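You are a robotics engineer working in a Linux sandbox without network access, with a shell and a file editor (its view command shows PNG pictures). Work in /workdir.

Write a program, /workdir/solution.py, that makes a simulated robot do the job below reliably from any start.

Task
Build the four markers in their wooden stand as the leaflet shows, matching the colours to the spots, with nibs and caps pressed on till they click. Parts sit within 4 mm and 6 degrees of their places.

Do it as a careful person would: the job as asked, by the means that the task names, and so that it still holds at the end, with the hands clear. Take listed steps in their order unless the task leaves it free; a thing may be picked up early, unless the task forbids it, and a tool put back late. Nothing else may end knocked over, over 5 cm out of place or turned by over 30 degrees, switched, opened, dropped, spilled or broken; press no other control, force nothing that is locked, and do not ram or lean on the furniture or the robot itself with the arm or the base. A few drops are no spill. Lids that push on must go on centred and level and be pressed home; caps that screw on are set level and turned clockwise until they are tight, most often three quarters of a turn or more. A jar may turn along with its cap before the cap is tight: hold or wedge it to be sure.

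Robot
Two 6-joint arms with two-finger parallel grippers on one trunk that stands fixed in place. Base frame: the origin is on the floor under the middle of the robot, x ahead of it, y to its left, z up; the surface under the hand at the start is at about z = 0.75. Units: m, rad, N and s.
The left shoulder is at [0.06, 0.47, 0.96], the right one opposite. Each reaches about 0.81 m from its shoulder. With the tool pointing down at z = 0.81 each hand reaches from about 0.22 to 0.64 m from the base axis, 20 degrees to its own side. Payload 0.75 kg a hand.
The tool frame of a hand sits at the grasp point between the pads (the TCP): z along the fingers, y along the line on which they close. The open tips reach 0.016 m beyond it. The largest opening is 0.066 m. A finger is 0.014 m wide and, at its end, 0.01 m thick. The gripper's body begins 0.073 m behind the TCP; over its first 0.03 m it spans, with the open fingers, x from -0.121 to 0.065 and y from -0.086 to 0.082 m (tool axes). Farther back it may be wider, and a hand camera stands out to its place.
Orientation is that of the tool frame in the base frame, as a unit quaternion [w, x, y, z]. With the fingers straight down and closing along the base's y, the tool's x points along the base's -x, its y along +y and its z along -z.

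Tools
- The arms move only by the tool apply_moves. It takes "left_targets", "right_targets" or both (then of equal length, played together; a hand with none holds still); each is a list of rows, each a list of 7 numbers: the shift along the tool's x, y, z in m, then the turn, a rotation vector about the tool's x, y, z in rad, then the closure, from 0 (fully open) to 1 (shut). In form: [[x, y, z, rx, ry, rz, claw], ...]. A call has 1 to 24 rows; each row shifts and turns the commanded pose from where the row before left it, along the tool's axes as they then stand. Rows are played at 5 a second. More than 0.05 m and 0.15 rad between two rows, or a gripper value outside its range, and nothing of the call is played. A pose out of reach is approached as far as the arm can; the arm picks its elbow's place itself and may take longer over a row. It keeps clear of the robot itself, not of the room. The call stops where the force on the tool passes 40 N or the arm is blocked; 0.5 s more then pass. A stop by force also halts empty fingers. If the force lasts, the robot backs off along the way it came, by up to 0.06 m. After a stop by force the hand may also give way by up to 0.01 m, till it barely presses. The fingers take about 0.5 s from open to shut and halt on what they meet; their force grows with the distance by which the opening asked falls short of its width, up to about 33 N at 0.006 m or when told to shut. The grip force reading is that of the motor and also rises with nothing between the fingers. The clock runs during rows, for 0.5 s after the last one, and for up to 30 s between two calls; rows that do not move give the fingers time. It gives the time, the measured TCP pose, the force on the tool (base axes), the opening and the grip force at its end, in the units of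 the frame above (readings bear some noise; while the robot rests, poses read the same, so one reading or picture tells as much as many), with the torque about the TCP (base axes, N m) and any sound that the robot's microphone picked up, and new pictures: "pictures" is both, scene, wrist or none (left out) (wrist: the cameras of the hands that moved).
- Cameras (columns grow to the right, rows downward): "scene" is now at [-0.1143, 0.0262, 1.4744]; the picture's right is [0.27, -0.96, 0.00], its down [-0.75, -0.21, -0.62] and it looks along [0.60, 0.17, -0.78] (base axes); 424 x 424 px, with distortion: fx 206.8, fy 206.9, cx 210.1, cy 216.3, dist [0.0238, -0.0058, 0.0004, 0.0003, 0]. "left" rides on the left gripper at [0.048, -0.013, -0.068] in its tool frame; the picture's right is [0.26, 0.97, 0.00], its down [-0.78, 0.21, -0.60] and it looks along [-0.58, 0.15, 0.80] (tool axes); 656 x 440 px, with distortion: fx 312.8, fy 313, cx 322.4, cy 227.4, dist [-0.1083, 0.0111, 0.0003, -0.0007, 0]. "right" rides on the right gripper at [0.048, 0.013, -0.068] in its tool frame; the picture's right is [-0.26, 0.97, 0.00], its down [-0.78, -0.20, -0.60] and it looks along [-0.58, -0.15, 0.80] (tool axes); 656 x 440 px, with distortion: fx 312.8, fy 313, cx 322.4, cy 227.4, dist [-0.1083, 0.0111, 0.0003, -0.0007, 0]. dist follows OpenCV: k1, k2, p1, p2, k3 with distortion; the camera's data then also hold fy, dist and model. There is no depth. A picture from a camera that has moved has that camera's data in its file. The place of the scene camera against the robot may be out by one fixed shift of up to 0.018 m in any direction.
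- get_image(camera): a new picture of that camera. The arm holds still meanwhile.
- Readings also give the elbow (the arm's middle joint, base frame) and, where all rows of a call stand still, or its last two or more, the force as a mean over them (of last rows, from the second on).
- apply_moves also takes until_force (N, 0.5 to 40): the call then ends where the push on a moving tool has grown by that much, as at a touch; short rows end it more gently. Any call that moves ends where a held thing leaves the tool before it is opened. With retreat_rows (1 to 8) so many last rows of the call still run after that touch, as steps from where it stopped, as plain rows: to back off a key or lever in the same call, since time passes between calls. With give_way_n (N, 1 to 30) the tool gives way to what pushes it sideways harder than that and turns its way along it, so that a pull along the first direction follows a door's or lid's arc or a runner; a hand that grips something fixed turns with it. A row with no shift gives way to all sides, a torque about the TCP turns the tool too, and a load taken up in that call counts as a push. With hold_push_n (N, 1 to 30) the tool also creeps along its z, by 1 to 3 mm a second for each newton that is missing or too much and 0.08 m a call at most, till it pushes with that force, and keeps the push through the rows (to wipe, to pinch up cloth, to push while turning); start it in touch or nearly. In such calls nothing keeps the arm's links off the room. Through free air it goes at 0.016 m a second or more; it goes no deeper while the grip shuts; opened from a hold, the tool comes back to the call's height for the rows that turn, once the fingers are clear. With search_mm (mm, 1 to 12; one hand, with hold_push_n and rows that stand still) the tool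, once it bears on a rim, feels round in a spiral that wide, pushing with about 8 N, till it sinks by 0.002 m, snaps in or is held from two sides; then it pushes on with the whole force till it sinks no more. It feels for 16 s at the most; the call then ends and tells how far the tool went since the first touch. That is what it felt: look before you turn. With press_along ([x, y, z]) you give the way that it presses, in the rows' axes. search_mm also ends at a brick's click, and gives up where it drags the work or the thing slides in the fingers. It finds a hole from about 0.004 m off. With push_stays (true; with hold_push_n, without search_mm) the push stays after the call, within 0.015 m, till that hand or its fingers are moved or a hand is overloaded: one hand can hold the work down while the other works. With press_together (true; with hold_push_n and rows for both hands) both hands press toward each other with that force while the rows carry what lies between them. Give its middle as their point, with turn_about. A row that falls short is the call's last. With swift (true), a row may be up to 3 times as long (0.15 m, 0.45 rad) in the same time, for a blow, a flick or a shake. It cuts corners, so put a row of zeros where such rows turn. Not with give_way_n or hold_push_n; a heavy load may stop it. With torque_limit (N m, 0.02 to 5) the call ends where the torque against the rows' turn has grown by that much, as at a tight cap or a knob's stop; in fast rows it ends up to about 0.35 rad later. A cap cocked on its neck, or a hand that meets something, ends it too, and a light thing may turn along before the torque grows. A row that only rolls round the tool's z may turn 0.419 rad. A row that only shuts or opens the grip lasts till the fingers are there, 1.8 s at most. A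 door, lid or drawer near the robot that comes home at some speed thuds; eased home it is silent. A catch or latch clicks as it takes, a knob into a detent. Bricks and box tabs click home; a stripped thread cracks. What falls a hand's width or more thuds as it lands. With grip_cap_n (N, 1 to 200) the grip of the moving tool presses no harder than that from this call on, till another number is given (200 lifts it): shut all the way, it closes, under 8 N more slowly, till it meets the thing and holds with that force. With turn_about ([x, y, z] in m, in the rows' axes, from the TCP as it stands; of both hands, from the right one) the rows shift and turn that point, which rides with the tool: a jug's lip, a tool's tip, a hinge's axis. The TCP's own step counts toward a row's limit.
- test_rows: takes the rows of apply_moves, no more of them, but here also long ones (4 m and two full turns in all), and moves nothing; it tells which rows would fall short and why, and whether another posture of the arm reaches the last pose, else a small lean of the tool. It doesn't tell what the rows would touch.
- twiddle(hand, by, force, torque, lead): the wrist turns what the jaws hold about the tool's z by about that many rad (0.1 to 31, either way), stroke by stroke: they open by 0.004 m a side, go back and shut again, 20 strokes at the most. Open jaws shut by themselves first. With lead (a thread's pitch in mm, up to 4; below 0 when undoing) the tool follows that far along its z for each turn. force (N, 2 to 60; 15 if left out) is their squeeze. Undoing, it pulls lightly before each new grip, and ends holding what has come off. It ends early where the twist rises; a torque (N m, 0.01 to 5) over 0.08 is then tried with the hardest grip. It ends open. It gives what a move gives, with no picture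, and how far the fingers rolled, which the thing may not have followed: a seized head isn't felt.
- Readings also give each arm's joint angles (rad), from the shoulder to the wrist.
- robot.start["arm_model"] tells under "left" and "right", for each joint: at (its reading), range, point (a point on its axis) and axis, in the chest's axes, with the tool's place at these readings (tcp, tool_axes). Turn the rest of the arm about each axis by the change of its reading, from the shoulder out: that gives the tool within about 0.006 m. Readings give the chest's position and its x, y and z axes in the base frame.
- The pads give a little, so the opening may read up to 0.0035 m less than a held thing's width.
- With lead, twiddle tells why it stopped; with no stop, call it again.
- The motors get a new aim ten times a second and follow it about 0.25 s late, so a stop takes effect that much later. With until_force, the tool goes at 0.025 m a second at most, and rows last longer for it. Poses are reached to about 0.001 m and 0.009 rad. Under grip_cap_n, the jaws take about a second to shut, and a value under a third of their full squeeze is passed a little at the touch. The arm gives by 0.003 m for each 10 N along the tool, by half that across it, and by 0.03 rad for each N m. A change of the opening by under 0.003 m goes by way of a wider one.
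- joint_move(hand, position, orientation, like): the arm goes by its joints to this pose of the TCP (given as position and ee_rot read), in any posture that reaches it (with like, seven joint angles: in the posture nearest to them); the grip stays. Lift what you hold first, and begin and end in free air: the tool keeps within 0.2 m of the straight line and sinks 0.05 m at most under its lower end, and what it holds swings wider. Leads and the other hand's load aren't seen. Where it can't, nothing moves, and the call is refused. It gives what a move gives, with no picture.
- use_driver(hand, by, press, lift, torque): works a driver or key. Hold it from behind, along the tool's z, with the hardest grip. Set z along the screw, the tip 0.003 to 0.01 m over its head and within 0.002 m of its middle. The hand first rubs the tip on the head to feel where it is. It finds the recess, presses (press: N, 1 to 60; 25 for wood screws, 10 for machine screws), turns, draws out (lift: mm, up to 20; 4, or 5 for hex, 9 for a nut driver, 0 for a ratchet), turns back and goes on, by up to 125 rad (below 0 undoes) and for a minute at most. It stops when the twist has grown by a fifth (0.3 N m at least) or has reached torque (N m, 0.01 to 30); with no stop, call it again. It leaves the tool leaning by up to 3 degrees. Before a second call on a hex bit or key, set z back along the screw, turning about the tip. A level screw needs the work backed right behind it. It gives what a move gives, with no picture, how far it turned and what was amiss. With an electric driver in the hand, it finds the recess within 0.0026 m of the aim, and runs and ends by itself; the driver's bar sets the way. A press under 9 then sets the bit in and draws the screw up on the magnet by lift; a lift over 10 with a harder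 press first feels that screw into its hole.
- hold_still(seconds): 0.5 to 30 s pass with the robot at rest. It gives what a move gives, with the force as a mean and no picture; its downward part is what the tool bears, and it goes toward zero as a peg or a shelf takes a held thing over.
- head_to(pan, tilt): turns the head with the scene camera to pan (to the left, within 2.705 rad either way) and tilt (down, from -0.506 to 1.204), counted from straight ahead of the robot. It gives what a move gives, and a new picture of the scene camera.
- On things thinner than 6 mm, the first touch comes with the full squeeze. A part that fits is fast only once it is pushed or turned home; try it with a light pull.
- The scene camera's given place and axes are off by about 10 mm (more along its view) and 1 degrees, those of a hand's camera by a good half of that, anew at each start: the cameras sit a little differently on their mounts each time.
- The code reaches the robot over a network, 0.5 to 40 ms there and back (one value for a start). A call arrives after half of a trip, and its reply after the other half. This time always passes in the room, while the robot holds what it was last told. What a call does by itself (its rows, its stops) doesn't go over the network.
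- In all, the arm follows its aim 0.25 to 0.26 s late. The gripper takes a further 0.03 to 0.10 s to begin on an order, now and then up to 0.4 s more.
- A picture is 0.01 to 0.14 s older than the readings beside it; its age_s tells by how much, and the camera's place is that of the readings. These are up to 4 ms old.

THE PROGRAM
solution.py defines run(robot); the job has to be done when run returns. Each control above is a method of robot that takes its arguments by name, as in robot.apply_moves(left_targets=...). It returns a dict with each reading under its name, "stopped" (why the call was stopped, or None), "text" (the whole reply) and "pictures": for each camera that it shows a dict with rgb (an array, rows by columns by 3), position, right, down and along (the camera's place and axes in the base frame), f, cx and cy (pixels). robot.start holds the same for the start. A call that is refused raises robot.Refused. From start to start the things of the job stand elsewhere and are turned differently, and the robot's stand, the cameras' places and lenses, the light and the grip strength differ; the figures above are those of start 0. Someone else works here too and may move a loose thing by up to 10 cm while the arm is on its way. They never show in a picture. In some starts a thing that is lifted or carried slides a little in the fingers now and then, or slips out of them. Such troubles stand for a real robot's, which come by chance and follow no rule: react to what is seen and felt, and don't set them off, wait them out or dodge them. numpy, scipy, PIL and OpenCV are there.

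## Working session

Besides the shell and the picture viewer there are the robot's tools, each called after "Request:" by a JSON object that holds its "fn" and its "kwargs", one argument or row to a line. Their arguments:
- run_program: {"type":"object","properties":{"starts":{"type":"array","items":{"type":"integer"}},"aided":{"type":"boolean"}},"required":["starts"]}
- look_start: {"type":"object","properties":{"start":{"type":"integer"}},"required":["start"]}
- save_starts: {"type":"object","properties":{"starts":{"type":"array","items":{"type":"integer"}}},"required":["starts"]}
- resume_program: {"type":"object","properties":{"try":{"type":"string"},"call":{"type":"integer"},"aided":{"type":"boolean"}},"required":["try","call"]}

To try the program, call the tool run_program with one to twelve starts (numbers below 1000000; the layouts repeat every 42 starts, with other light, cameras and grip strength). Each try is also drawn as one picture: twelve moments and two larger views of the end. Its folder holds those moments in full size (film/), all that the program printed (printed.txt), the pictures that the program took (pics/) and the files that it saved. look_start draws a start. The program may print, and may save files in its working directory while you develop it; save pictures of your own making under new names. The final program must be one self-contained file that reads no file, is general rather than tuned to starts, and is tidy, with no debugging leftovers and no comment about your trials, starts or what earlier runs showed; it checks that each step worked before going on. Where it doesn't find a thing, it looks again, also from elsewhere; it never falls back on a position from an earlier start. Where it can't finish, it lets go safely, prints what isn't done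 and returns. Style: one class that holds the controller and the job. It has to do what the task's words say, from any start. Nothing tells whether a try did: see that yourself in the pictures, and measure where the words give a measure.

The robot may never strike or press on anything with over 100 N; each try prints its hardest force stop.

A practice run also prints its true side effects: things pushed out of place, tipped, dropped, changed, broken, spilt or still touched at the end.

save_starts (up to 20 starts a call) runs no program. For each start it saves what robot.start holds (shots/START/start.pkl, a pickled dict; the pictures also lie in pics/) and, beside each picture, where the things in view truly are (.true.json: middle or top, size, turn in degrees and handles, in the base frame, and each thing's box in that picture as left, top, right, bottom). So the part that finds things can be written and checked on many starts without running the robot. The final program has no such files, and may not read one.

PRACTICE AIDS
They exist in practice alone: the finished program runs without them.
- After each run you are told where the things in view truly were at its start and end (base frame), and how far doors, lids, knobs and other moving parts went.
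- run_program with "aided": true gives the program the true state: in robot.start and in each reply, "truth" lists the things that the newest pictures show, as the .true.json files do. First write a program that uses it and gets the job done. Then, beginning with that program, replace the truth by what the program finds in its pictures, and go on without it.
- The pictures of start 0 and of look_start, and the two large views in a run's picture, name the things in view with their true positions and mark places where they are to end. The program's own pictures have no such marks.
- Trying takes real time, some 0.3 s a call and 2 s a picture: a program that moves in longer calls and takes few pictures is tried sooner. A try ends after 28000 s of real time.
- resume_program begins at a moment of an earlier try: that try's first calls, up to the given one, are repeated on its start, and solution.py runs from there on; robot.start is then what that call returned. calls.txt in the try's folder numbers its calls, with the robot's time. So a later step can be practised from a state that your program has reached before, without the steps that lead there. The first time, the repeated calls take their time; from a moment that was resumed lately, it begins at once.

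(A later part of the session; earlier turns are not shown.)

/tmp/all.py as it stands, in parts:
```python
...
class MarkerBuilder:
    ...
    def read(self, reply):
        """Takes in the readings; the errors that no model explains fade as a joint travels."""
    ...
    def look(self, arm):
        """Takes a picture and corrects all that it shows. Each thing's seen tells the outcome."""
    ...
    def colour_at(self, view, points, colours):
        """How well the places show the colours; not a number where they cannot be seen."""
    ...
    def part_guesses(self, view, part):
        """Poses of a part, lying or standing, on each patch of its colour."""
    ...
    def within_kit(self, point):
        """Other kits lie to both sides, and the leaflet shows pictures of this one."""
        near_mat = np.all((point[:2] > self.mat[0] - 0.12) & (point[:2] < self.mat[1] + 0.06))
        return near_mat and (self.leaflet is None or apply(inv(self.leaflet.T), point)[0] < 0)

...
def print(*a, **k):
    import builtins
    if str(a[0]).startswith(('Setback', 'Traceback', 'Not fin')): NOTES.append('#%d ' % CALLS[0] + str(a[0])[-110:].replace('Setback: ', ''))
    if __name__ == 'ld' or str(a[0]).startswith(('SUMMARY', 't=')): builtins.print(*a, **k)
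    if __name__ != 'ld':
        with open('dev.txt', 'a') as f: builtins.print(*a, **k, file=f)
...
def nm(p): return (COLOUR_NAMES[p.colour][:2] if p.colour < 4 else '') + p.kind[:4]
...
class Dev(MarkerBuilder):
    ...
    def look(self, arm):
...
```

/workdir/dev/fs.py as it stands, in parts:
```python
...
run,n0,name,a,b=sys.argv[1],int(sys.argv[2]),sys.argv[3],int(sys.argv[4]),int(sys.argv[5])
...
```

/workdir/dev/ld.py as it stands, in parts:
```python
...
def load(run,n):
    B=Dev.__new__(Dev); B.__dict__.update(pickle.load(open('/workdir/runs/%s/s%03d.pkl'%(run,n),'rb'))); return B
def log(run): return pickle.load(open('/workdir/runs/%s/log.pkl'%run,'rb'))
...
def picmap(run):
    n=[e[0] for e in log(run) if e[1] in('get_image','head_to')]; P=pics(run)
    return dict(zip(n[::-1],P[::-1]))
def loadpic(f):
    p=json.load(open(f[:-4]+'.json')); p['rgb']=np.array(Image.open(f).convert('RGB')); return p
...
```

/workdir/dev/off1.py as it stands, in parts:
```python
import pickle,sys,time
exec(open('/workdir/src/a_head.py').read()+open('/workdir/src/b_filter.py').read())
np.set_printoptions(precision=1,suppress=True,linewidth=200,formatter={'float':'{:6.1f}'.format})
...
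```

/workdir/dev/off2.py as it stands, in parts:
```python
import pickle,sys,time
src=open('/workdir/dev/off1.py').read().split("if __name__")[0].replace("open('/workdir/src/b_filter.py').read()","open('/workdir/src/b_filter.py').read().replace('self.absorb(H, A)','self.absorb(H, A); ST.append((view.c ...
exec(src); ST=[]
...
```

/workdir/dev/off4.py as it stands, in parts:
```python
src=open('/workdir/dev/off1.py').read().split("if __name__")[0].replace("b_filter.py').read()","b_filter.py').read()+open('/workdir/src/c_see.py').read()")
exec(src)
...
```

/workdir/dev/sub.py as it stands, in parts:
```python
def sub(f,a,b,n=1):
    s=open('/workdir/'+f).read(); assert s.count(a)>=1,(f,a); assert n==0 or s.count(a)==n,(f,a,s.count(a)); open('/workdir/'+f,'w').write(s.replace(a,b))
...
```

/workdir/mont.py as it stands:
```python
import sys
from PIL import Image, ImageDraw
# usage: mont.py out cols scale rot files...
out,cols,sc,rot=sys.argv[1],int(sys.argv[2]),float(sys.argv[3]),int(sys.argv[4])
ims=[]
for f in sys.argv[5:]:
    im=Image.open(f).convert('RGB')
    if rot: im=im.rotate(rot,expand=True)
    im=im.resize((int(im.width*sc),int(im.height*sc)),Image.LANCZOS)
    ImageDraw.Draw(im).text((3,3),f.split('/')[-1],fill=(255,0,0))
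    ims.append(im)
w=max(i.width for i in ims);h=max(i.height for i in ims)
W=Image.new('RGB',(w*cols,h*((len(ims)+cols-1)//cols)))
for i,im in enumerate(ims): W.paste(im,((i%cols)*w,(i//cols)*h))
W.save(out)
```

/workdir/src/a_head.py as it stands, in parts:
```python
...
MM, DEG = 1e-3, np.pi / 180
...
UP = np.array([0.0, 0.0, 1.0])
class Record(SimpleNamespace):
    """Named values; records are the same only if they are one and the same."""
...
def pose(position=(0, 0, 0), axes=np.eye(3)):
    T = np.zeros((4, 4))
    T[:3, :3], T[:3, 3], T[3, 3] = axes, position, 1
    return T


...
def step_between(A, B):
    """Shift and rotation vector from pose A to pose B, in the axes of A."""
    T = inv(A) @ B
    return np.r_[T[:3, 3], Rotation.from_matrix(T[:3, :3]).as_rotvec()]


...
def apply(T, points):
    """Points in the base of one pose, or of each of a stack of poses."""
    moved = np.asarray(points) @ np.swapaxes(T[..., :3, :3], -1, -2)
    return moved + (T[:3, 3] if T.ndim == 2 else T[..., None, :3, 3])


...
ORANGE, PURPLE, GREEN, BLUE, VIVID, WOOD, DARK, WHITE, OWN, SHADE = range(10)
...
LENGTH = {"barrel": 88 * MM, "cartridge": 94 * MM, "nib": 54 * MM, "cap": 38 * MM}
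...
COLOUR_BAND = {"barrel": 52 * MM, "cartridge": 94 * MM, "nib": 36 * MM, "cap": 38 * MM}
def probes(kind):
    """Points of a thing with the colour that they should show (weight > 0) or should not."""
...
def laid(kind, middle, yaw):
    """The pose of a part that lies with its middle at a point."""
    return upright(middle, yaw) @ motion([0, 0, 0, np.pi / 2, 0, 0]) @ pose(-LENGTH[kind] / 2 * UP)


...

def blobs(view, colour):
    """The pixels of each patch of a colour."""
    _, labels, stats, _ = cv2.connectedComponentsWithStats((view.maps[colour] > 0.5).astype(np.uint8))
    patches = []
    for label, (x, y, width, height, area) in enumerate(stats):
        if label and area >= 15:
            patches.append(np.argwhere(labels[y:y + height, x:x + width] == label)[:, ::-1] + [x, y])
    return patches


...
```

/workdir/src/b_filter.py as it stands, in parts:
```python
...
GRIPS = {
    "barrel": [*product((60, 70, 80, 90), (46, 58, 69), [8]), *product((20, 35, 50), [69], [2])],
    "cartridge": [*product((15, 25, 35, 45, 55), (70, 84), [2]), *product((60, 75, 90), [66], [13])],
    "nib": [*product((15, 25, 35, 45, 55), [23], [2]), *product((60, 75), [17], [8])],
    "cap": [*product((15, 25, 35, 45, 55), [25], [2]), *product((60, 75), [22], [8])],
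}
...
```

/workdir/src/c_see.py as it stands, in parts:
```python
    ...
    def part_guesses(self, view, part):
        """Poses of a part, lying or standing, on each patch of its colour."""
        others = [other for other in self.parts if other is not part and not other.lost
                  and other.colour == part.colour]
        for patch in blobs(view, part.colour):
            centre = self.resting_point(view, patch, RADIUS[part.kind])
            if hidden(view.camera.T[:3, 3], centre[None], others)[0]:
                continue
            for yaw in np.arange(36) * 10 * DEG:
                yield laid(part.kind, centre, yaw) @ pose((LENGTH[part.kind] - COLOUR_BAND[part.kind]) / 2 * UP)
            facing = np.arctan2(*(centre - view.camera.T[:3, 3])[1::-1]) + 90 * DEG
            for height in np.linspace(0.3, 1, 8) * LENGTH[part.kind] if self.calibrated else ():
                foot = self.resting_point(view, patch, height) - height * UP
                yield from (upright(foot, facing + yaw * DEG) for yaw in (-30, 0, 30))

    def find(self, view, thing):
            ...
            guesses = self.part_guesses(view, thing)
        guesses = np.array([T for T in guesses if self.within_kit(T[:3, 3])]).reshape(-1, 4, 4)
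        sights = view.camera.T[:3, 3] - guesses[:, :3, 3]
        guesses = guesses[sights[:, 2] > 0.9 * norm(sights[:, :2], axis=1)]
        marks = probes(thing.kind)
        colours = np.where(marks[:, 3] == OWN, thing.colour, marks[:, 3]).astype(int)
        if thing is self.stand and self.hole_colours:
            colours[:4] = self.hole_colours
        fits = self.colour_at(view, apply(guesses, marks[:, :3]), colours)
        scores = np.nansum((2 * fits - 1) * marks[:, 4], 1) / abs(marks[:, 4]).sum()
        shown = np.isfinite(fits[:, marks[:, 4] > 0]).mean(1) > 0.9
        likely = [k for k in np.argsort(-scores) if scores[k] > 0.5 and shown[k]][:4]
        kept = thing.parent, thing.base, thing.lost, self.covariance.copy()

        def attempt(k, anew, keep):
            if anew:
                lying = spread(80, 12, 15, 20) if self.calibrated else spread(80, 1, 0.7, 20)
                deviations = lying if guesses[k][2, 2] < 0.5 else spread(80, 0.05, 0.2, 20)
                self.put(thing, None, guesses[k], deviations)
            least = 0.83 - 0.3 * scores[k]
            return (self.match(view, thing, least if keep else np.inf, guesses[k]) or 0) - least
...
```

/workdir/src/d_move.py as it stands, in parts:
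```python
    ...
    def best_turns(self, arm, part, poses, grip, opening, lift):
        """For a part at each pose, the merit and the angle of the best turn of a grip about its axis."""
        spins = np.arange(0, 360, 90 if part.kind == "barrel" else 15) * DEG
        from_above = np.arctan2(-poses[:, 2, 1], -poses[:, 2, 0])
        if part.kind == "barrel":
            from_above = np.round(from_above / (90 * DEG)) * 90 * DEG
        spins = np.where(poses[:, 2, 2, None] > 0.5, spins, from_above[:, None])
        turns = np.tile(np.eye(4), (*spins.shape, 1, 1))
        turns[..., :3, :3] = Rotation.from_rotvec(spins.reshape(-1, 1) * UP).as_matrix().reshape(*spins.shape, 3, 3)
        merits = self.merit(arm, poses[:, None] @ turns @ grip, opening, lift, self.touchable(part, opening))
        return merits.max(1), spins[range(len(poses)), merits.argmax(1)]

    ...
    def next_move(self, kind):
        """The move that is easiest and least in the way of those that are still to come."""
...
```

Request:
{"fn": "run_program", "kwargs": {
  "starts": [310],
  "aided": true
}}

```text
start 310: the program ran to its end; ended at 1085 s after 786 calls; force stops 0; side effects: none; picture: runs/034_start310/film.png
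truly, at the start (base frame, m): marker stand middle [0.391, 0.121, 0.768], turned 52.0 degrees; orange marker barrel middle [0.357, 0.336, 0.775], turned -94.0 degrees; orange ink cartridge middle [0.42, -0.105, 0.802], turned -90.0 degrees; purple marker barrel middle [0.362, 0.425, 0.775], turned -90.0 degrees; purple ink cartridge middle [0.42, -0.205, 0.802], turned -90.0 degrees; green marker barrel middle [0.357, 0.269, 0.775], turned -88.0 degrees; green ink cartridge middle [0.42, -0.055, 0.802], turned -90.0 degrees; blue marker barrel middle [0.361, 0.382, 0.775], turned -84.0 degrees; blue ink cartridge middle [0.42, -0.155, 0.802], turned -90.0 degrees; marker nib middle [0.36, -0.055, 0.797], turned -90.0 degrees; orange round cap middle [0.3, -0.205, 0.789], turned -90.0 degrees; marker nib middle [0.36, -0.105, 0.797], turned -90.0 degrees; purple round cap middle [0.3, -0.155, 0.789], turned -90.0 degrees; marker nib middle [0.36, -0.155, 0.797], turned -90.0 degrees; green round cap middle [0.3, -0.105, 0.789], turned -90.0 degrees; marker nib middle [0.36, -0.205, 0.797], turned -90.0 degrees
truly, at the end (base frame, m): marker stand middle [0.391, 0.121, 0.768], turned 53.0 degrees; orange marker barrel middle [0.336, 0.061, 0.802], turned -128.0 degrees; purple marker barrel middle [0.368, 0.104, 0.802], turned -127.0 degrees; green marker barrel middle [0.402, 0.147, 0.802], turned -127.0 degrees; green ink cartridge middle [0.402, 0.147, 0.813], turned -68.0 degrees; blue marker barrel middle [0.434, 0.189, 0.802], turned -128.0 degrees; marker nib middle [0.449, 0.066, 0.76], turned 30.0 degrees; orange round cap middle [0.3, -0.205, 0.789], turned -90.0 degrees; marker nib middle [0.434, 0.189, 0.865], turned 49.0 degrees; purple round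 cap middle [0.3, -0.155, 0.789], turned -90.0 degrees; marker nib middle [0.336, 0.061, 0.865], turned 172.0 degrees; green round cap middle [0.3, -0.105, 0.789], turned -90.0 degrees; marker nib middle [0.368, 0.104, 0.865], turned 157.0 degrees; blue round cap middle [0.3, -0.055, 0.789], turned -90.0 degrees; wooden pumpkin middle [0.31, 0.58, 0.775], turned -90.0 degrees; plywood bat middle [0.358, 0.572, 0.772], turned -90.0 degrees
SUMMARY ['#220 DROP orcart', '#222 the orange cartridge slipped out', '#245 DROP orcart', '#247 the orange cartridge slipped out', '#422 DROP nib', '#424 the nib slipped out', '#448 things have shifted around the nib', '#463 DROP nib', '#465 the nib slipped out', '#612 no way to bring a nib to its place', '#700 the nib was not found', '#786 the nib was not found', '#786 \n    raise Setback("there were too many setbacks") from None\n<run_path>.there were too many setbacks\n']
t=1085 calls=786 cpu=213
```

```bash
cd /workdir/runs/034_start310; grep -v "steer\|stops so far" dev.txt | sed -n '/DROP #220/,/MOVE #2[6-9]/p' | cut -c1-125 | head -30;  grep -v "steer\|stops so far" dev.txt | sed -n '/DROP #422/,$p' | cut -c1-125 | grep -v "^ #5\|^ #7" | head -70; cat /tmp/dry_all.txt
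```

```text
DROP #220 orcart
Setback: the orange cartridge slipped out
REGROUP #222
SEARCH #226 orcart
 #229 look r jump[0.2 -0.2 0.1] RY SY n10 miss [] orcart e[1.9 3.2 33.1] z5 t0 shNone stan e[-0.7 3.2 -0.3] z0 t0
 #233 look r jump[-0.1 -0.1 -0.1] RY SY n13 miss [] orcart e[0.4 3.6 0.1] z5 t0 sh0.88 stan e[-0.7 3.1 -0.3] z0 t0
FOUND #233 orcart e[0.4 3.6 0.1] z5 t0 rack None
MOVE #233 orcart right tilt 25 h 87 drop 18 hole 0 merit 1.81 t=314
 #236 look r jump[-0.1 -0.6 -1.0] RY SY n6 miss [] orcart e[0.4 3.7 0.1] z5 t0 sh0.86 stan e[-0.7 3.2 -0.4] z0 t0
 #238 look r jump[-0.1 0.4 0.1] RY SY n4 miss [] orcart e[0.4 3.7 0.1] z5 t0 sh0.86 stan e[-0.7 3.2 -0.4] z0 t0
 #242 look r jump[-0.8 0.0 -1.0] RY SY n7 miss [] orcart e[0.4 3.0 -0.2] z37 t0 sh0.8 stan e[-0.7 3.2 -0.4] z0 t0
DROP #245 orcart
Setback: the orange cartridge slipped out
REGROUP #247
SEARCH #251 orcart
 #254 look r jump[0.3 -0.4 0.1] RY SY n12 miss [] orcart e[-1.1 3.5 91.4] z0 t0 shNone stan e[-0.7 3.3 -0.4] z0 t0
 #258 look r jump[0.4 -0.1 -0.1] RY SY n11 miss [] orcart e[-0.0 3.7 0.1] z0 t0 sh0.87 stan e[-0.7 3.2 -0.4] z0 t0
FOUND #258 orcart e[-0.0 3.7 0.1] z0 t0 None None
MOVE #258 orcart left tilt 25 h 87 drop 18 hole 0 merit 1.85 t=349
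 #264 look l jump[-0.3 -0.2 -1.0] RY S? n10 miss [] orcart e[0.0 3.8 0.1] z0 t0 sh0.68 stan e[-0.7 3.2 -0.4] z0 t0
 #266 look l jump[-0.6 0.3 -0.9] RY S? n9 miss [] orcart e[0.1 3.7 0.2] z0 t0 sh0.69 stan e[-0.7 3.2 -0.4] z0 t0
 #270 look l jump[-0.8 -0.8 0.4] RY S? n10 miss [] orcart e[0.5 3.2 0.3] z31 t0 sh0.73 stan e[-0.7 3.1 -0.4] z0 t0
 #279 look l jump[-0.5 0.2 -1.3] RY SY n16 miss [] orcart e[0.2 3.8 1.0] z113 t1 sh0.72 stan e[-0.7 3.2 -0.4] z0 t0
 #280 look r jump[0.2 0.5 0.7] RY SY n15 miss [] orcart e[0.6 3.5 -0.3] z113 t1 sh0.87 stan e[-0.6 3.2 -0.4] z0 t0
 #282 look l jump[0.6 -0.3 0.5] RY SY n16 miss [] orcart e[1.1 4.0 0.5] z109 t0 sh0.7 stan e[-0.6 3.3 -0.4] z0 t0
 #283 look r jump[0.0 0.0 -0.0] RY SY n15 miss [] orcart e[1.1 4.0 -0.2] z109 t0 sh0.86 stan e[-0.5 3.3 -0.4] z0 t0
 #285 look r jump[0.1 0.5 1.0] RY SY n15 miss [] orcart e[1.3 3.4 0.1] z101 t0 sh0.86 stan e[-0.5 3.3 -0.4] z0 t0
 #288 look r jump[-0.3 -0.1 -0.5] RY SY n15 miss [] orcart e[1.1 3.3 0.4] z99 t0 sh0.86 stan e[-0.5 3.3 -0.4] z0 t0
  LOWER #288 est miss [0.1 -0.0]
 #299 look r jump[0.7 -0.0 0.5] RY SY n15 miss [] orcart e[1.2 4.3 0.3] z16 t0 sh0.74 stan e[-0.6 3.5 -0.4] z0 t0
DROP #422 nib
Setback: the nib slipped out
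REGROUP #424
SEARCH #428 nib
 #434 look r jump[0.3 -0.3 0.2] RY SY n7 miss [] nib e[0.1 2.6 31.5] z20 t0 shNone stan e[-0.5 3.2 -0.4] z0 t0
 #438 look r jump[0.1 -0.2 -0.2] RY SY n11 miss [] nib e[-0.5 2.8 4.5] z20 t0 sh0.54 stan e[-0.6 3.1 -0.4] z0 t0
 #441 look r jump[0.2 -0.1 0.2] RY SY n14 miss [] nib e[-0.8 2.6 4.5] z20 t0 sh0.64 stan e[-0.7 3.1 -0.4] z0 t0
FOUND #441 nib e[-0.8 2.6 4.5] z20 t0 None None
MOVE #441 nib left tilt 25 h 26 drop 0 hole 3 merit 1.80 t=604
 #448 look l jump[-0.5 -0.1 -0.6] RY S? n7 miss [] nib e[-1.8 5.9 4.4] z20 t0 sh0.68 stan e[-0.7 3.1 -0.4] z0 t0
Setback: things have shifted around the nib
REGROUP #448
MOVE #451 nib left tilt 25 h 26 drop 0 hole 3 merit 1.80 t=624
 #455 look l jump[-0.1 -0.2 -0.3] RY S? n7 miss [] nib e[-1.8 5.7 4.4] z20 t0 sh0.75 stan e[-0.7 3.1 -0.3] z0 t0
 #457 look l jump[0.0 0.1 -0.4] RY SY n3 miss [] nib e[-1.9 5.7 4.4] z20 t0 sh0.56 stan e[-0.7 3.1 -0.3] z0 t0
 #461 look l jump[-0.2 -0.1 0.0] RY SY n5 miss [] nib e[-1.1 5.5 2.7] z45 t0 sh0.61 stan e[-0.7 3.1 -0.3] z0 t0
DROP #463 nib
   #464 None ['heard: thud']
Setback: the nib slipped out
REGROUP #465
SEARCH #469 nib
 #472 look l jump[-0.0 -0.6 -0.5] RY SY n11 miss [] nib e[-52.1 6.0 172.6] z-17 t90 shNone stan e[-0.7 3.2 -0.3] z0 t0
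 #476 look l jump[-0.4 -0.4 -0.7] RY SY n13 miss [] nib e[-52.1 6.0 172.6] z-17 t90 shNone stan e[-0.7 3.1 -0.3] z0 t0
 #480 look l jump[0.6 -0.3 0.4] R? SY n8 miss [] nib e[-28.4 120.6 63.4] z-17 t90 shNone stan e[-0.8 3.1 -0.3] z0 t0
 #483 look l jump[0.0 -0.8 -0.1] RY SY n8 miss [] nib e[4.2 -1.5 -6.2] z-17 t90 sh0.74 stan e[-0.8 3.1 -0.3] z0 t0
 #487 look l jump[0.3 0.3 -0.5] RY SY n10 miss [] nib e[0.0 2.9 -0.3] z-17 t90 sh0.68 stan e[-0.8 3.1 -0.3] z0 t0
 #491 look l jump[-0.1 -0.6 0.9] RY SY n7 miss [] nib e[0.1 2.9 -0.3] z-17 t90 shNone stan e[-0.8 3.1 -0.4] z0 t0
 #495 look l jump[-0.3 0.0 -0.5] RY SY n7 miss [] nib e[0.1 2.9 -0.3] z-17 t90 shNone stan e[-0.8 3.1 -0.4] z0 t0
 #499 look l jump[0.4 -0.4 0.7] R? SY n1 miss [] nib e[0.0 2.9 -0.3] z-17 t90 shNone stan e[-0.9 3.1 -0.4] z0 t0
FOUND #506 nib e[0.0 3.4 -0.6] z-17 t90 None None
MOVE #506 nib right tilt 35 h 26 drop 0 hole 1 merit 1.64 t=694
  LOWER #535 est miss [-0.7 0.1]
   #538 None ['heard: snap']
MOVE #543 nib right tilt 35 h 26 drop 0 hole 0 merit 1.68 t=749
  LOWER #570 est miss [-1.2 0.1]
   #573 None ['heard: snap']
MOVE #578 nib left tilt 35 h 26 drop 0 hole 3 merit 1.64 t=797
 #600 look r jump[0.1 0.3 0.7] RY SY n8 miss [] nib e[0.3 3.5 0.1] z169 t4 sh0.79 stan e[-0.9 3.6 -0.4] z0 t0
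 #602 look l jump[0.2 0.4 -0.4] R? SY n3 miss [] nib e[-0.3 2.9 -0.0] z121 t4 sh0.63 stan e[-0.8 3.5 -0.4] z0 t0
 #603 look r jump[-0.0 -0.1 -0.4] RY SY n7 miss [] nib e[-0.3 2.9 -0.1] z121 t4 shNone stan e[-0.8 3.4 -0.4] z0 t0
 #605 look r jump[-0.0 0.1 0.9] RY SY n7 miss [] nib e[-0.6 3.2 -0.4] z100 t4 shNone stan e[-0.8 3.4 -0.4] z0 t0
  LOWER #605 est miss [-0.3 0.4]
   #607 None ['heard: snap']
 #612 look r jump[0.2 -0.1 0.1] RY SY n8 miss [] nib e[-0.5 4.4 -0.4] z88 t0 sh0.76 stan e[-1.1 3.3 -0.4] z0 t0
Setback: no way to bring a nib to its place
REGROUP #612
SEARCH #615 nib
 #622 look l jump[-0.2 -0.1 0.3] RY SY n5 miss [] nib e[0.2 3.2 -0.3] z-17 t90 shNone stan e[-0.7 3.2 -0.4] z0 t0
 #626 look l jump[-0.5 -0.9 0.3] RY SY n10 miss [] nib e[0.2 3.2 -0.3] z-17 t90 shNone stan e[-0.6 3.2 -0.4] z0 t0
 #630 look l jump[-0.1 -0.0 0.5] RY SY n4 miss [] nib e[0.2 3.2 -0.3] z-17 t90 shNone stan e[-0.6 3.2 -0.4] z0 t0
 #634 look l jump[-0.1 -0.5 0.4] RY SY n8 miss [] nib e[0.2 3.2 -0.3] z-17 t90 shNone stan e[-0.5 3.2 -0.4] z0 t0
 #638 look l jump[-0.1 0.1 -0.8] RY SY n11 miss [] nib e[0.2 3.2 -0.3] z-17 t90 shNone stan e[-0.5 3.2 -0.4] z0 t0
 #642 look l jump[-0.0 -0.1 0.1] R? SY n7 miss [] nib e[0.2 3.2 -0.3] z-17 t90 shNone stan e[-0.5 3.2 -0.4] z0 t0
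 #648 look r jump[0.0 -0.6 -1.1] RY SY n2 miss [] nib e[0.2 3.2 -0.3] z-17 t90 shNone stan e[-0.5 3.2 -0.4] z0 t0
 #652 look r jump[0.3 -0.1 0.1] RY S? n7 miss [] nib e[0.2 3.2 -0.3] z-17 t90 shNone stan e[-0.5 3.2 -0.4] z0 t0
 #657 look l jump[0.4 -0.5 0.5] R? SY n0 miss [] nib e[0.2 3.2 -0.3] z-17 t90 shNone stan e[-0.5 3.2 -0.4] z0 t0
 #661 look l jump[0.2 -0.3 0.3] R? SY n1 miss [] nib e[0.2 3.2 -0.3] z-17 t90 shNone stan e[-0.5 3.2 -0.4] z0 t0
 #666 look r jump[-0.5 -0.4 -0.8] RY S? n0 miss [] nib e[0.2 3.2 -0.3] z-17 t90 shNone stan e[-0.5 3.2 -0.4] z0 t0
 #670 look r jump[-0.2 -0.1 -0.3] RY S? n4 miss [] nib e[0.2 3.1 -0.3] z-17 t90 shNone stan e[-0.5 3.2 -0.4] z0 t0
 #674 look l jump[0.0 0.0 0.0] R? S? n0 miss [] nib e[0.2 3.1 -0.3] z-17 t90 shNone stan e[-0.5 3.2 -0.4] z0 t0
 #678 look l jump[0.0 0.0 0.0] R? S? n0 miss [] nib e[0.2 3.1 -0.3] z-17 t90 shNone stan e[-0.5 3.2 -0.4] z0 t0
 #682 look l jump[-0.2 0.0 -0.1] RY SY n5 miss [] nib e[0.2 3.1 -0.3] z-17 t90 shNone stan e[-0.5 3.2 -0.4] z0 t0
 #686 look l jump[-0.1 -0.1 0.2] RY SY n8 miss [] nib e[0.2 3.1 -0.3] z-17 t90 shNone stan e[-0.5 3.2 -0.4] z0 t0
 #690 look l jump[-0.4 -0.1 -0.0] RY SY n11 miss [] nib e[0.2 3.1 -0.3] z-17 t90 shNone stan e[-0.5 3.2 -0.4] z0 t0
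 #694 look l jump[0.0 0.3 -0.2] R? SY n7 miss [] nib e[0.2 3.1 -0.3] z-17 t90 shNone stan e[-0.5 3.2 -0.4] z0 t0
Setback: the nib was not found
REGROUP #700
SEARCH #702 nib
Setback: the nib was not found
Traceback (most recent call last):
0 moves 16 l60 l60 l70 l70 l25 l45 r55 r55 l25 l35 r45 r55 l25 l25 l35 r55 27s []
1 moves 16 l60 l60 l60 l60 l25 l25 l25 l25 l25 l25 l35 l35 l25 l25 l25 l25 30s []
2 moves 16 l60 l70 l60 l60 l35 r45 l45 r55 l35 l35 r35 r45 l25 l25 l35 r60 25s []
3 moves 17 l80 l60 l80 l80> l20 r25 r25 r35 r55 r35 r25 l25 r35 r25 r35 r45 r25 35s []
4 moves 18 l80> l20 l80> l20 l60 l60 r25 l25 l55 r25 r35 r35 l35 l25 l25 r25 l25 r25 40s []
5 moves 17 l60 l80> l20 l60 l70 r25 l25 r25 r55 l25 r35 r35 l35 l25 l25 r25 r25 33s []
6 moves 18 l60 l60 l70 l70 r45 r55 r60 r25> l55 r45 l45 r60 r55 l35 r25> l45 r60 r55 38s []
7 moves 16 l60 l60 l60 l60 r25 r25 r25 r25 l35 r35 r35 r35 l25 r25 r25 r35 34s []
8 moves 16 l60 l60 l60 l80 l25 l25 l35 r45 l25 l25 l25 r35 l25 l25 l25 l35 30s []
9 moves 16 l60 l60 l60 l60 l25 l25 l35 r45 l25 l25 l25 l55 l25 l25 l25 r35 35s []
10 moves 16 l60 l60 l60 l60 r25 r25 r25 r45 r35 r35 r35 l25 l25 r25 r25 r25 33s []
11 moves 16 l60 l60 l60 l60 r25 l25 r25 r35 r35 l35 l35 r35 l25 l25 r35 r35 32s []
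12 moves 16 l60 l60 l60 l60 r25 r25 l35 r55 r35 r35 l35 l55 l25 r25 l35 r25 29s []
13 moves 16 l60 l60 l70 l60 l35 l45 r45 r45 l35 l35 r45 r45 l25 l35 r45 r45 27s []
14 moves 17 l60 l60 l80 l70 l35 l45 r45 r25> l35 l25 l35 r45 l35 l25 l35 l35 l45 37s []
15 moves 16 l60 l60 l60 l60 l25 l25 l25 l35 l25 l25 l25 l35 l25 l25 l25 l25 30s []
16 moves 16 l70 l70 l60 l60 r25 l25 r35 l55 r35 l25 l35 r35 l25 l25 r25 l35 26s []
17 moves 17 l70 l80 l80> l35 l60 r25 r25 r35 r35 r35 r35 r35 r35 r35 r35 r25 r35 31s []
18 moves 16 l60 l60 l80 l60 l25 l25 r35 r55 l25 l25 l35 r45 l25 l25 l25 l35 27s []
19 moves 16 l60 l60 l70 l80 r25 r25 r25 l35 l25 r35 r35 r35 l25 l25 l35 r45 28s []
20 moves 16 l60 l60 l70 l60 r25 r35 r35 r45 r35 r45 r35 r35 r35 r35 r45 r35 29s ['sing 0.00 dq4 -0.1 empty z0.94-0.85:pick/travel']
21 moves 16 l60 l60 l70 l70 l25 r25 r35 r55 r35 l25 l35 r45 l25 l25 r35 l35 35s []
22 moves 16 l60 l60 l70 l70 l25 l45 l55 r60 l25 l35 r55 r60 l25 l25 l35 r60 28s []
23 moves 16 l70 l60 l80 l70 r25 r25 r35 r45 r45 r35 r35 r25 r25 r25 r45 r35 32s []
24 moves 17 l60 l70 l80> l20 l70 r45 r45 r55 r60 r35 r45 r55 l55 l35 r45 r45 r55 40s []
25 moves 16 l60 l60 l60 l60 l25 r25 r35 l45 l25 l35 r35 r35 l25 l25 r35 r35 34s []
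26 moves 16 l60 l70 l70 l80 r35 r45 r45 r55 r35 r35 r45 r55 r35 r45 r45 r55 27s []
27 moves 18 l70 l70 l60 l60 l45 r25> l45 r55 r60 l35 r55 l35 r25> l35 l35 l35 l45 r55 45s []
28 moves 16 l60 l60 l60 l60 r25 r25 r35 r55 l35 r35 r35 r25 r25 l35 r25 r35 30s []
29 moves 17 l80> r20 l70 l70 l70 r25 r25 r25 r35 r35 r35 r25 r25 r25 r25 r25 l35 34s []
30 moves 18 l80> r20 l80> l20 l60 l80 r25 r25 r25 r35 r35 r35 r25 r25 r25 l25 r25 r25 46s []
31 moves 16 l60 l80 l60 l70 l25 r35 l35 r35 l35 l35 r35 r35 l25 l25 r35 r35 35s []
32 moves 16 l60 l60 l60 l70 l25 l45 l55 r60 l25 l35 l35 r60 l25 r45 l45 l25 33s []
33 moves 16 l60 l60 l80 l60 r25 r25 r25 l35 r25 r25 l25 l35 r25 r25 r45 r25 41s []
34 moves 17 l80> l20 l60 l80 l80 r35 r35 l35 r35 l35 r35 r35 r35 l25 r35 r35 r35 45s []
35 moves 17 l60 l60 l70> l20 l60 l25 l25 l25 l35 l25 l25 l25 l35 l25 l25 l25 l25 58s ['NOVIEW blbarr']
36 moves 16 l60 l60 l60 l70 l25 l25 l35 r35 l25 l25 l35 r35 l25 l25 l25 l35 33s []
37 moves 17 l70 l80 l80> l35 l60 r35 r35 r45 r55 r35 r45 r45 r35 l35 r35 r45 r35 31s []
38 moves 18 l80> r50 l80> l35 l80 l70 r45 r45 r45 r45 r35 r45 r35 r45 r45 r35 r45 r45 47s []
39 moves 22 l60 l60 l70 l70 l55 r60 r25> l55 r25> l55 l55 r25> l55 r25> l55 r25> l55 r35> l25 l45 l45 l55 61s []
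40 moves 17 l80> l20 l60 l80 l90 r25 r25 r25 r25 r35 r25 r25 r25 r25 r25 r25 r25 35s []
41 moves 16 l60 l60 l70 l60 l25 l25 l25 l35 l25 l25 l25 l35 l25 l25 l25 l25 31s []
```

```bash
cd /workdir/dev; V=3 python fs.py 034_start310 612 nib 615 645 2>&1 | cut -c1-150 | head -50; python - <<'E'
import sys; sys.path.insert(0,'/workdir/dev')
from ld import *
PM=picmap('034_start310')
import subprocess
subprocess.run(['python','/workdir/mont.py','/tmp/m.jpg','2','1','0']+[PM[n] for n in [622,626,630,487]])
E
```

```text
      match nib least inf True 0.43
      match nib least inf True 0.45
      match nib least inf True 0.37
      match nib least inf True 0.35
      match nib least 0.58 True 0.45
622 False px[324 183] d325 a19  1.1s
      match nib least inf True 0.22
      match nib least inf True 0.31
      match nib least inf True 0.3
      match nib least inf True 0.35
      match nib least 0.60 True 0.35
626 False px[297 166] d329 a38  1.1s
      match nib least inf True None
      match nib least inf True 0.38
      match nib least inf True 0.3
      match nib least inf True 0.33
      match nib least 0.60 True 0.38
630 False px[335 131] d310 a15  1.1s
      match nib least inf True 0.34
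      match nib least inf True 0.33
      match nib least inf True 0.4
      match nib least inf True 0.34
      match nib least 0.61 True 0.4
634 False px[177 130] d339 a40  1.0s
      match nib least inf True 0.33
      match nib least inf True 0.54
      match nib least inf True 0.16
      match nib least 0.67 True 0.54
638 False px[478 164] d364 a33  1.2s
      match nib least inf True 0.2
      match nib least inf True 0.23
      match nib least 0.60 True 0.23
642 False px[229 253] d461 a56  1.4s
```

View /tmp/m.jpg

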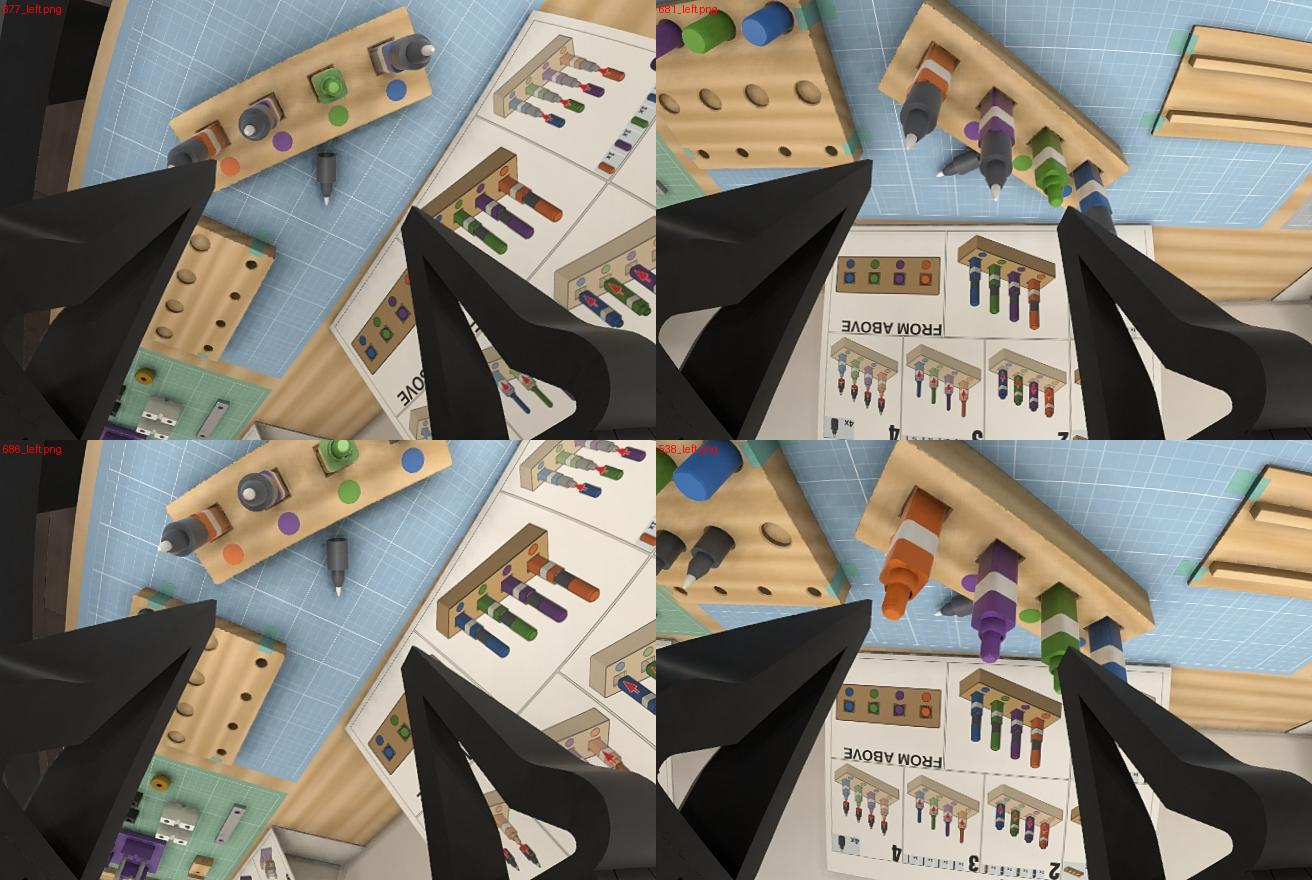

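```bash
cd /workdir/dev; cat > /tmp/t.py <<'E'
import sys; sys.path.insert(0,'/workdir/dev')
from ld import *
run='034_start310'; B=load(run,612); B.verbose=0; B.overlay=None; PM=picmap(run)
part=[p for p in B.parts if p.lost][0]; ims=[]
for n,nm_,kw,m in log(run):
    if nm_=='refused' or not 612<n<=630: continue
    if nm_!='get_image': B.read(m); continue
    B.robot=Record(n=n,truth=m['truth'],get_image=lambda camera:{'pictures':{camera:loadpic(PM[n])}})
    v=B.look(B.arms[kw['camera']=='right'])
    G=np.array([T for T in B.part_guesses(v,part) if B.within_kit(T[:3,3])]+[part.T]); marks=probes('nib'); col=np.where(marks[:,3]==OWN,DARK,marks[:,3]).astype(int)
    fits=B.colour_at(v,apply(G,marks[:,:3]),col); sc=np.nansum((2*fits-1)*marks[:,4],1)/abs(marks[:,4]).sum()
    print(n,len(G),'true',round(sc[-1],2),np.round(fits[-1],1).tolist())
    for k in np.argsort(-sc)[:5]: print('   %.2f'%sc[k],step_between(part.T,G[k])[:3]*1000,G[k][:3,2]*10)
    ims.append(np.hstack([v.image[60:260,220:440],np.dstack([v.maps[DARK][60:260,220:440]]*3)]))
cv2.imwrite('/tmp/m.jpg',cv2.resize((np.vstack(ims)[...,::-1]*255).astype(np.uint8),None,fx=1.6,fy=1.6))
E
python /tmp/t.py
```

```text
622 709 true 0.79 [1.0, 1.0, 1.0, 1.0, 1.0, 1.0, 0.20000000298023224, 0.4000000059604645, 0.10000000149011612, 1.0]
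   0.83 [130.8 -4.0 -22.7] [0.0 10.0 0.0]
   0.83 [148.9 -4.8 -53.8] [0.0 -10.0 0.0]
   0.79 [-0.0 0.0 -0.0] [5.0 -8.6 -0.1]
   0.77 [-62.8 -8.7 -77.1] [0.0 0.0 10.0]
   0.77 [-62.8 -8.7 -77.1] [0.0 0.0 10.0]
626 1084 true 0.75 [1.0, 1.0, 1.0, 1.0, 1.0, 1.0, 0.0, 1.0, 0.0, 1.0]
   0.82 [-131.7 -6.2 -19.7] [0.0 0.0 10.0]
   0.82 [-130.6 -6.2 -15.6] [0.0 0.0 10.0]
   0.80 [-130.6 -6.2 -15.6] [0.0 0.0 10.0]
   0.78 [-129.0 -6.2 -9.4] [0.0 0.0 10.0]
   0.78 [-129.0 -6.2 -9.4] [0.0 0.0 10.0]
630 856 true 0.91 [1.0, 1.0, 1.0, 1.0, 1.0, 0.6000000238418579, 0.0, 0.20000000298023224, 0.0, 1.0]
   0.91 [-280.0 11.0 294.0] [9.8 -1.7 0.0]
   0.91 [0.0 -0.0 -0.0] [5.0 -8.6 -0.1]
   0.86 [-275.2 10.8 290.0] [8.7 -5.0 0.0]
   0.82 [-277.8 10.9 291.8] [9.4 -3.4 0.0]
   0.80 [-283.2 11.1 299.4] [9.8 1.7 0.0]
```

View /tmp/m.jpg

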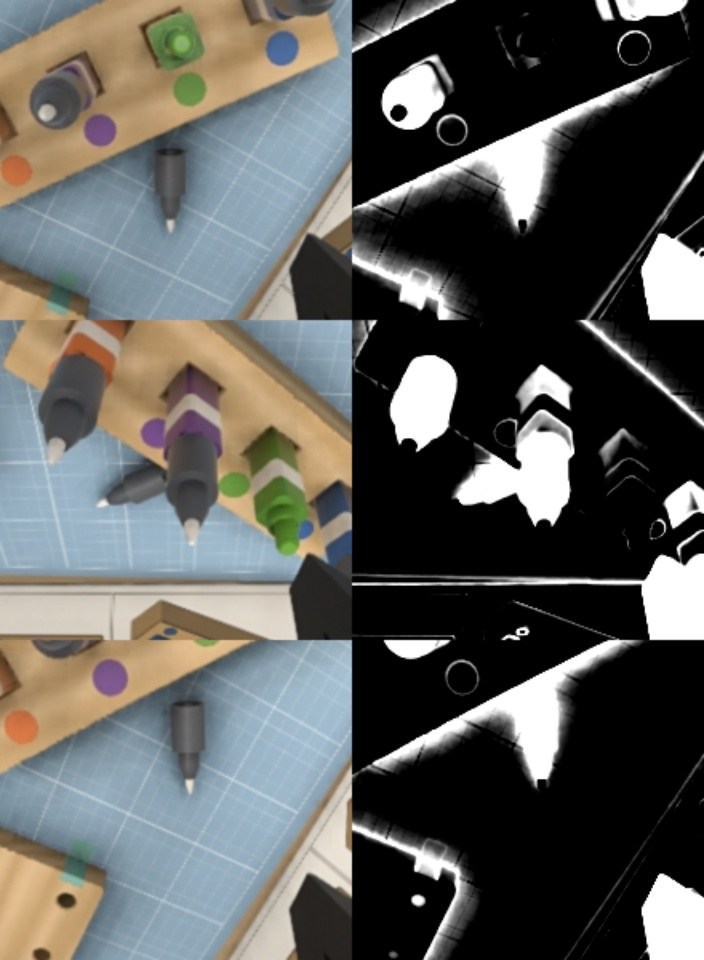

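```bash
cd /workdir/dev; python - <<'E'
from sub import *
sub('src/a_head.py','''def blobs(view, colour):
    """The pixels of each patch of a colour."""
    _, labels, stats, _ = cv2.connectedComponentsWithStats((view.maps[colour] > 0.5).astype(np.uint8))
''','''def blobs(view, colour):
    """The pixels of each patch of a colour. Dark ones are worn down, to part them from shadows."""
    mask = cv2.erode((view.maps[colour] > 0.5).astype(np.uint8), None, iterations=5 * (colour == DARK))
    _, labels, stats, _ = cv2.connectedComponentsWithStats(mask)
''')
sub('src/c_see.py','''            for yaw in np.arange(36) * 10 * DEG:
                yield laid(part.kind, centre, yaw) @ pose((LENGTH[part.kind] - COLOUR_BAND[part.kind]) / 2 * UP)
''','''            for yaw, share in product(np.arange(36) * 10 * DEG, (0.5, 0.2, 0.8)):
                yield laid(part.kind, centre, yaw) @ pose((LENGTH[part.kind] / 2 - share * COLOUR_BAND[part.kind]) * UP)
''')
sub('src/c_see.py','''        fits = self.colour_at(view, apply(guesses, marks[:, :3]), colours)
''','''        points = apply(guesses, marks[:, :3])
        fits = self.colour_at(view, points, colours)
''')
sub('src/c_see.py','''        likely = [k for k in np.argsort(-scores) if scores[k] > 0.5 and shown[k]][:4]
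''','''        likely = []
        for k in np.argsort(-scores):
            if scores[k] > 0.5 and shown[k] and len(likely) < 8:
                likely += [k] * all(norm(points[k] - points[j], axis=1).max() > 12 * MM for j in likely)
''')
sub('src/d_move.py','''        spins = np.arange(0, 360, 90 if part.kind == "barrel" else 15) * DEG
        from_above = np.arctan2(-poses[:, 2, 1], -poses[:, 2, 0])
        if part.kind == "barrel":
            from_above = np.round(from_above / (90 * DEG)) * 90 * DEG
        spins = np.where(poses[:, 2, 2, None] > 0.5, spins, from_above[:, None])
''','''        from_above = np.arctan2(-poses[:, 2, 1, None], -poses[:, 2, 0, None])
        if part.kind == "barrel":
            standing, lying = np.arange(4) * 90 * DEG, np.round(from_above / (90 * DEG)) * 90 * DEG
        else:
            standing, lying = np.arange(24) * 15 * DEG, from_above + np.linspace(-25, 25, 24) * DEG
        spins = np.where(poses[:, 2, 2, None] > 0.5, standing, lying)
''')
sub('src/b_filter.py','*product((20, 35, 50), [69], [2])],','*product((20, 35, 50), [69], [2]), (115, 46, 8)],')
sub('src/b_filter.py','*product((60, 75, 90), [66], [13])],','*product((60, 75, 90, 115), [66], [13])],')
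sub('src/b_filter.py','*product((60, 75), [17], [8])],','*product((60, 75, 90, 115), [17], [8])],')
sub('src/b_filter.py','*product((60, 75), [22], [8])],','*product((60, 75, 90, 115), [22], [8])],')
E
python fs.py 034_start310 612 nib 615 700 2>&1 | cut -c1-150 | head -20;  V=3 python fs.py 034_start310 424 nib 430 442 2>&1 | cut -c1-150 | head -40; cat > /tmp/t.py <<'E'
import sys; sys.path.insert(0,'/workdir/dev')
from ld import *
B=load('034_start310',612); [setattr(p,"lost",False) for p in B.parts]; t=time.time(); p=B.next_move('nib'); print(nm(p.part),p.arm.side,p.merit,p.opening,p.seat.hole,np.arccos(-p.grip[2,2])/DEG,(p.part.T@p.grip)[:3,:3]*100,time.time()-t)
E
python /tmp/t.py 2>&1 | tail -4
```

```text
622 True px[324 183] d325 a19 ('nib e[0.4 2.9 -1.8] z-17 t90', array([5.0, -8.7, -0.1]), 0.61, None) 1.0s
626 True px[297 166] d329 a38 ('nib e[-3.6 2.2 -52.0] z88 t0', array([-0.0, -0.0, 10.0]), 0.64, None) 0.9s
630 True px[335 131] d310 a15 ('nib e[0.4 3.0 -1.7] z-17 t90', array([5.0, -8.7, -0.1]), 0.69, None) 1.1s
634 False px[177 130] d339 a40  0.8s
638 True px[478 164] d364 a33 ('nib e[2.3 2.9 -3.3] z-17 t90', array([5.0, -8.6, -0.1]), 0.75, None) 1.3s
642 False px[229 253] d461 a56  0.7s
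648 False px[522 138] d348 a31  1.1s
652 False px[261 281] d491 a59  0.7s
657 False px[101 279] d461 a48  0.8s
661 False px[ 31 173] d491 a58  0.7s
666 False px[689  20] d439 a47  0.4s
670 False px[374 318] d625 a66  1.2s
674 False px[-76 200] d569 a57  0.5s
678 False px[-1455 -1378] d483 a58  0.7s
682 True px[337 131] d311 a15 ('nib e[0.5 3.0 -1.3] z-17 t90', array([5.0, -8.6, -0.1]), 0.62, None) 1.0s
686 True px[179 130] d339 a40 ('nib e[-1.1 6.0 -52.0] z88 t0', array([-0.0, -0.0, 10.0]), 0.66, None) 0.9s
690 True px[478 164] d365 a33 ('nib e[3.4 2.5 -5.0] z-17 t90', array([5.0, -8.7, -0.0]), 0.72, None) 1.3s
694 False px[228 253] d461 a56  0.7s
700 False px[521 140] d348 a31  1.0s
      match nib least inf True 0.63
      match nib least inf True 0.63
      match nib least inf True 0.63
      match nib least inf True 0.1
      match nib least inf True 0.26
      match nib least inf True 0.23
      match nib least inf True 0.28
      match nib least inf True 0.2
      match nib least 0.53 True 0.63
434 True px[309 158] d271 a16 ('nib e[-0.9 3.3 4.7] z20 t0', array([0.0, 0.0, 10.0]), 0.63, None) 0.8s
      match nib least inf True 0.69
      match nib least inf True 0.68
      match nib least inf True 0.69
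      match nib least inf True 0.69
      match nib least inf True 0.69
      match nib least inf True 0.68
      match nib least inf True 0.68
      match nib least inf True 0.35
      match nib least 0.53 True 0.69
438 True px[313 177] d239 a43 ('nib e[4.8 16.3 -10.1] z20 t0', array([3.2, 9.4, -0.9]), 0.69, None) 1.2s
      match nib least inf True 0.68
      match nib least inf True 0.67
      match nib least inf True 0.36
      match nib least inf True 0.67
      match nib least inf True 0.3
      match nib least inf True None
      match nib least inf True 0.29
      match nib least inf True 0.34
      match nib least 0.53 True 0.68
441 True px[311 168] d233 a26 ('nib e[-1.3 2.0 4.7] z20 t0', array([-0.0, -0.0, 10.0]), 0.68, None) 1.1s
nib left 0.49359586053375926 0.036000000000000004 2 90.00000000000001 [[-50.4 86.4 1.2]
 [86.4 50.4 1.6]
 [0.8 1.9 -100.0]] 0.27368974685668945
```

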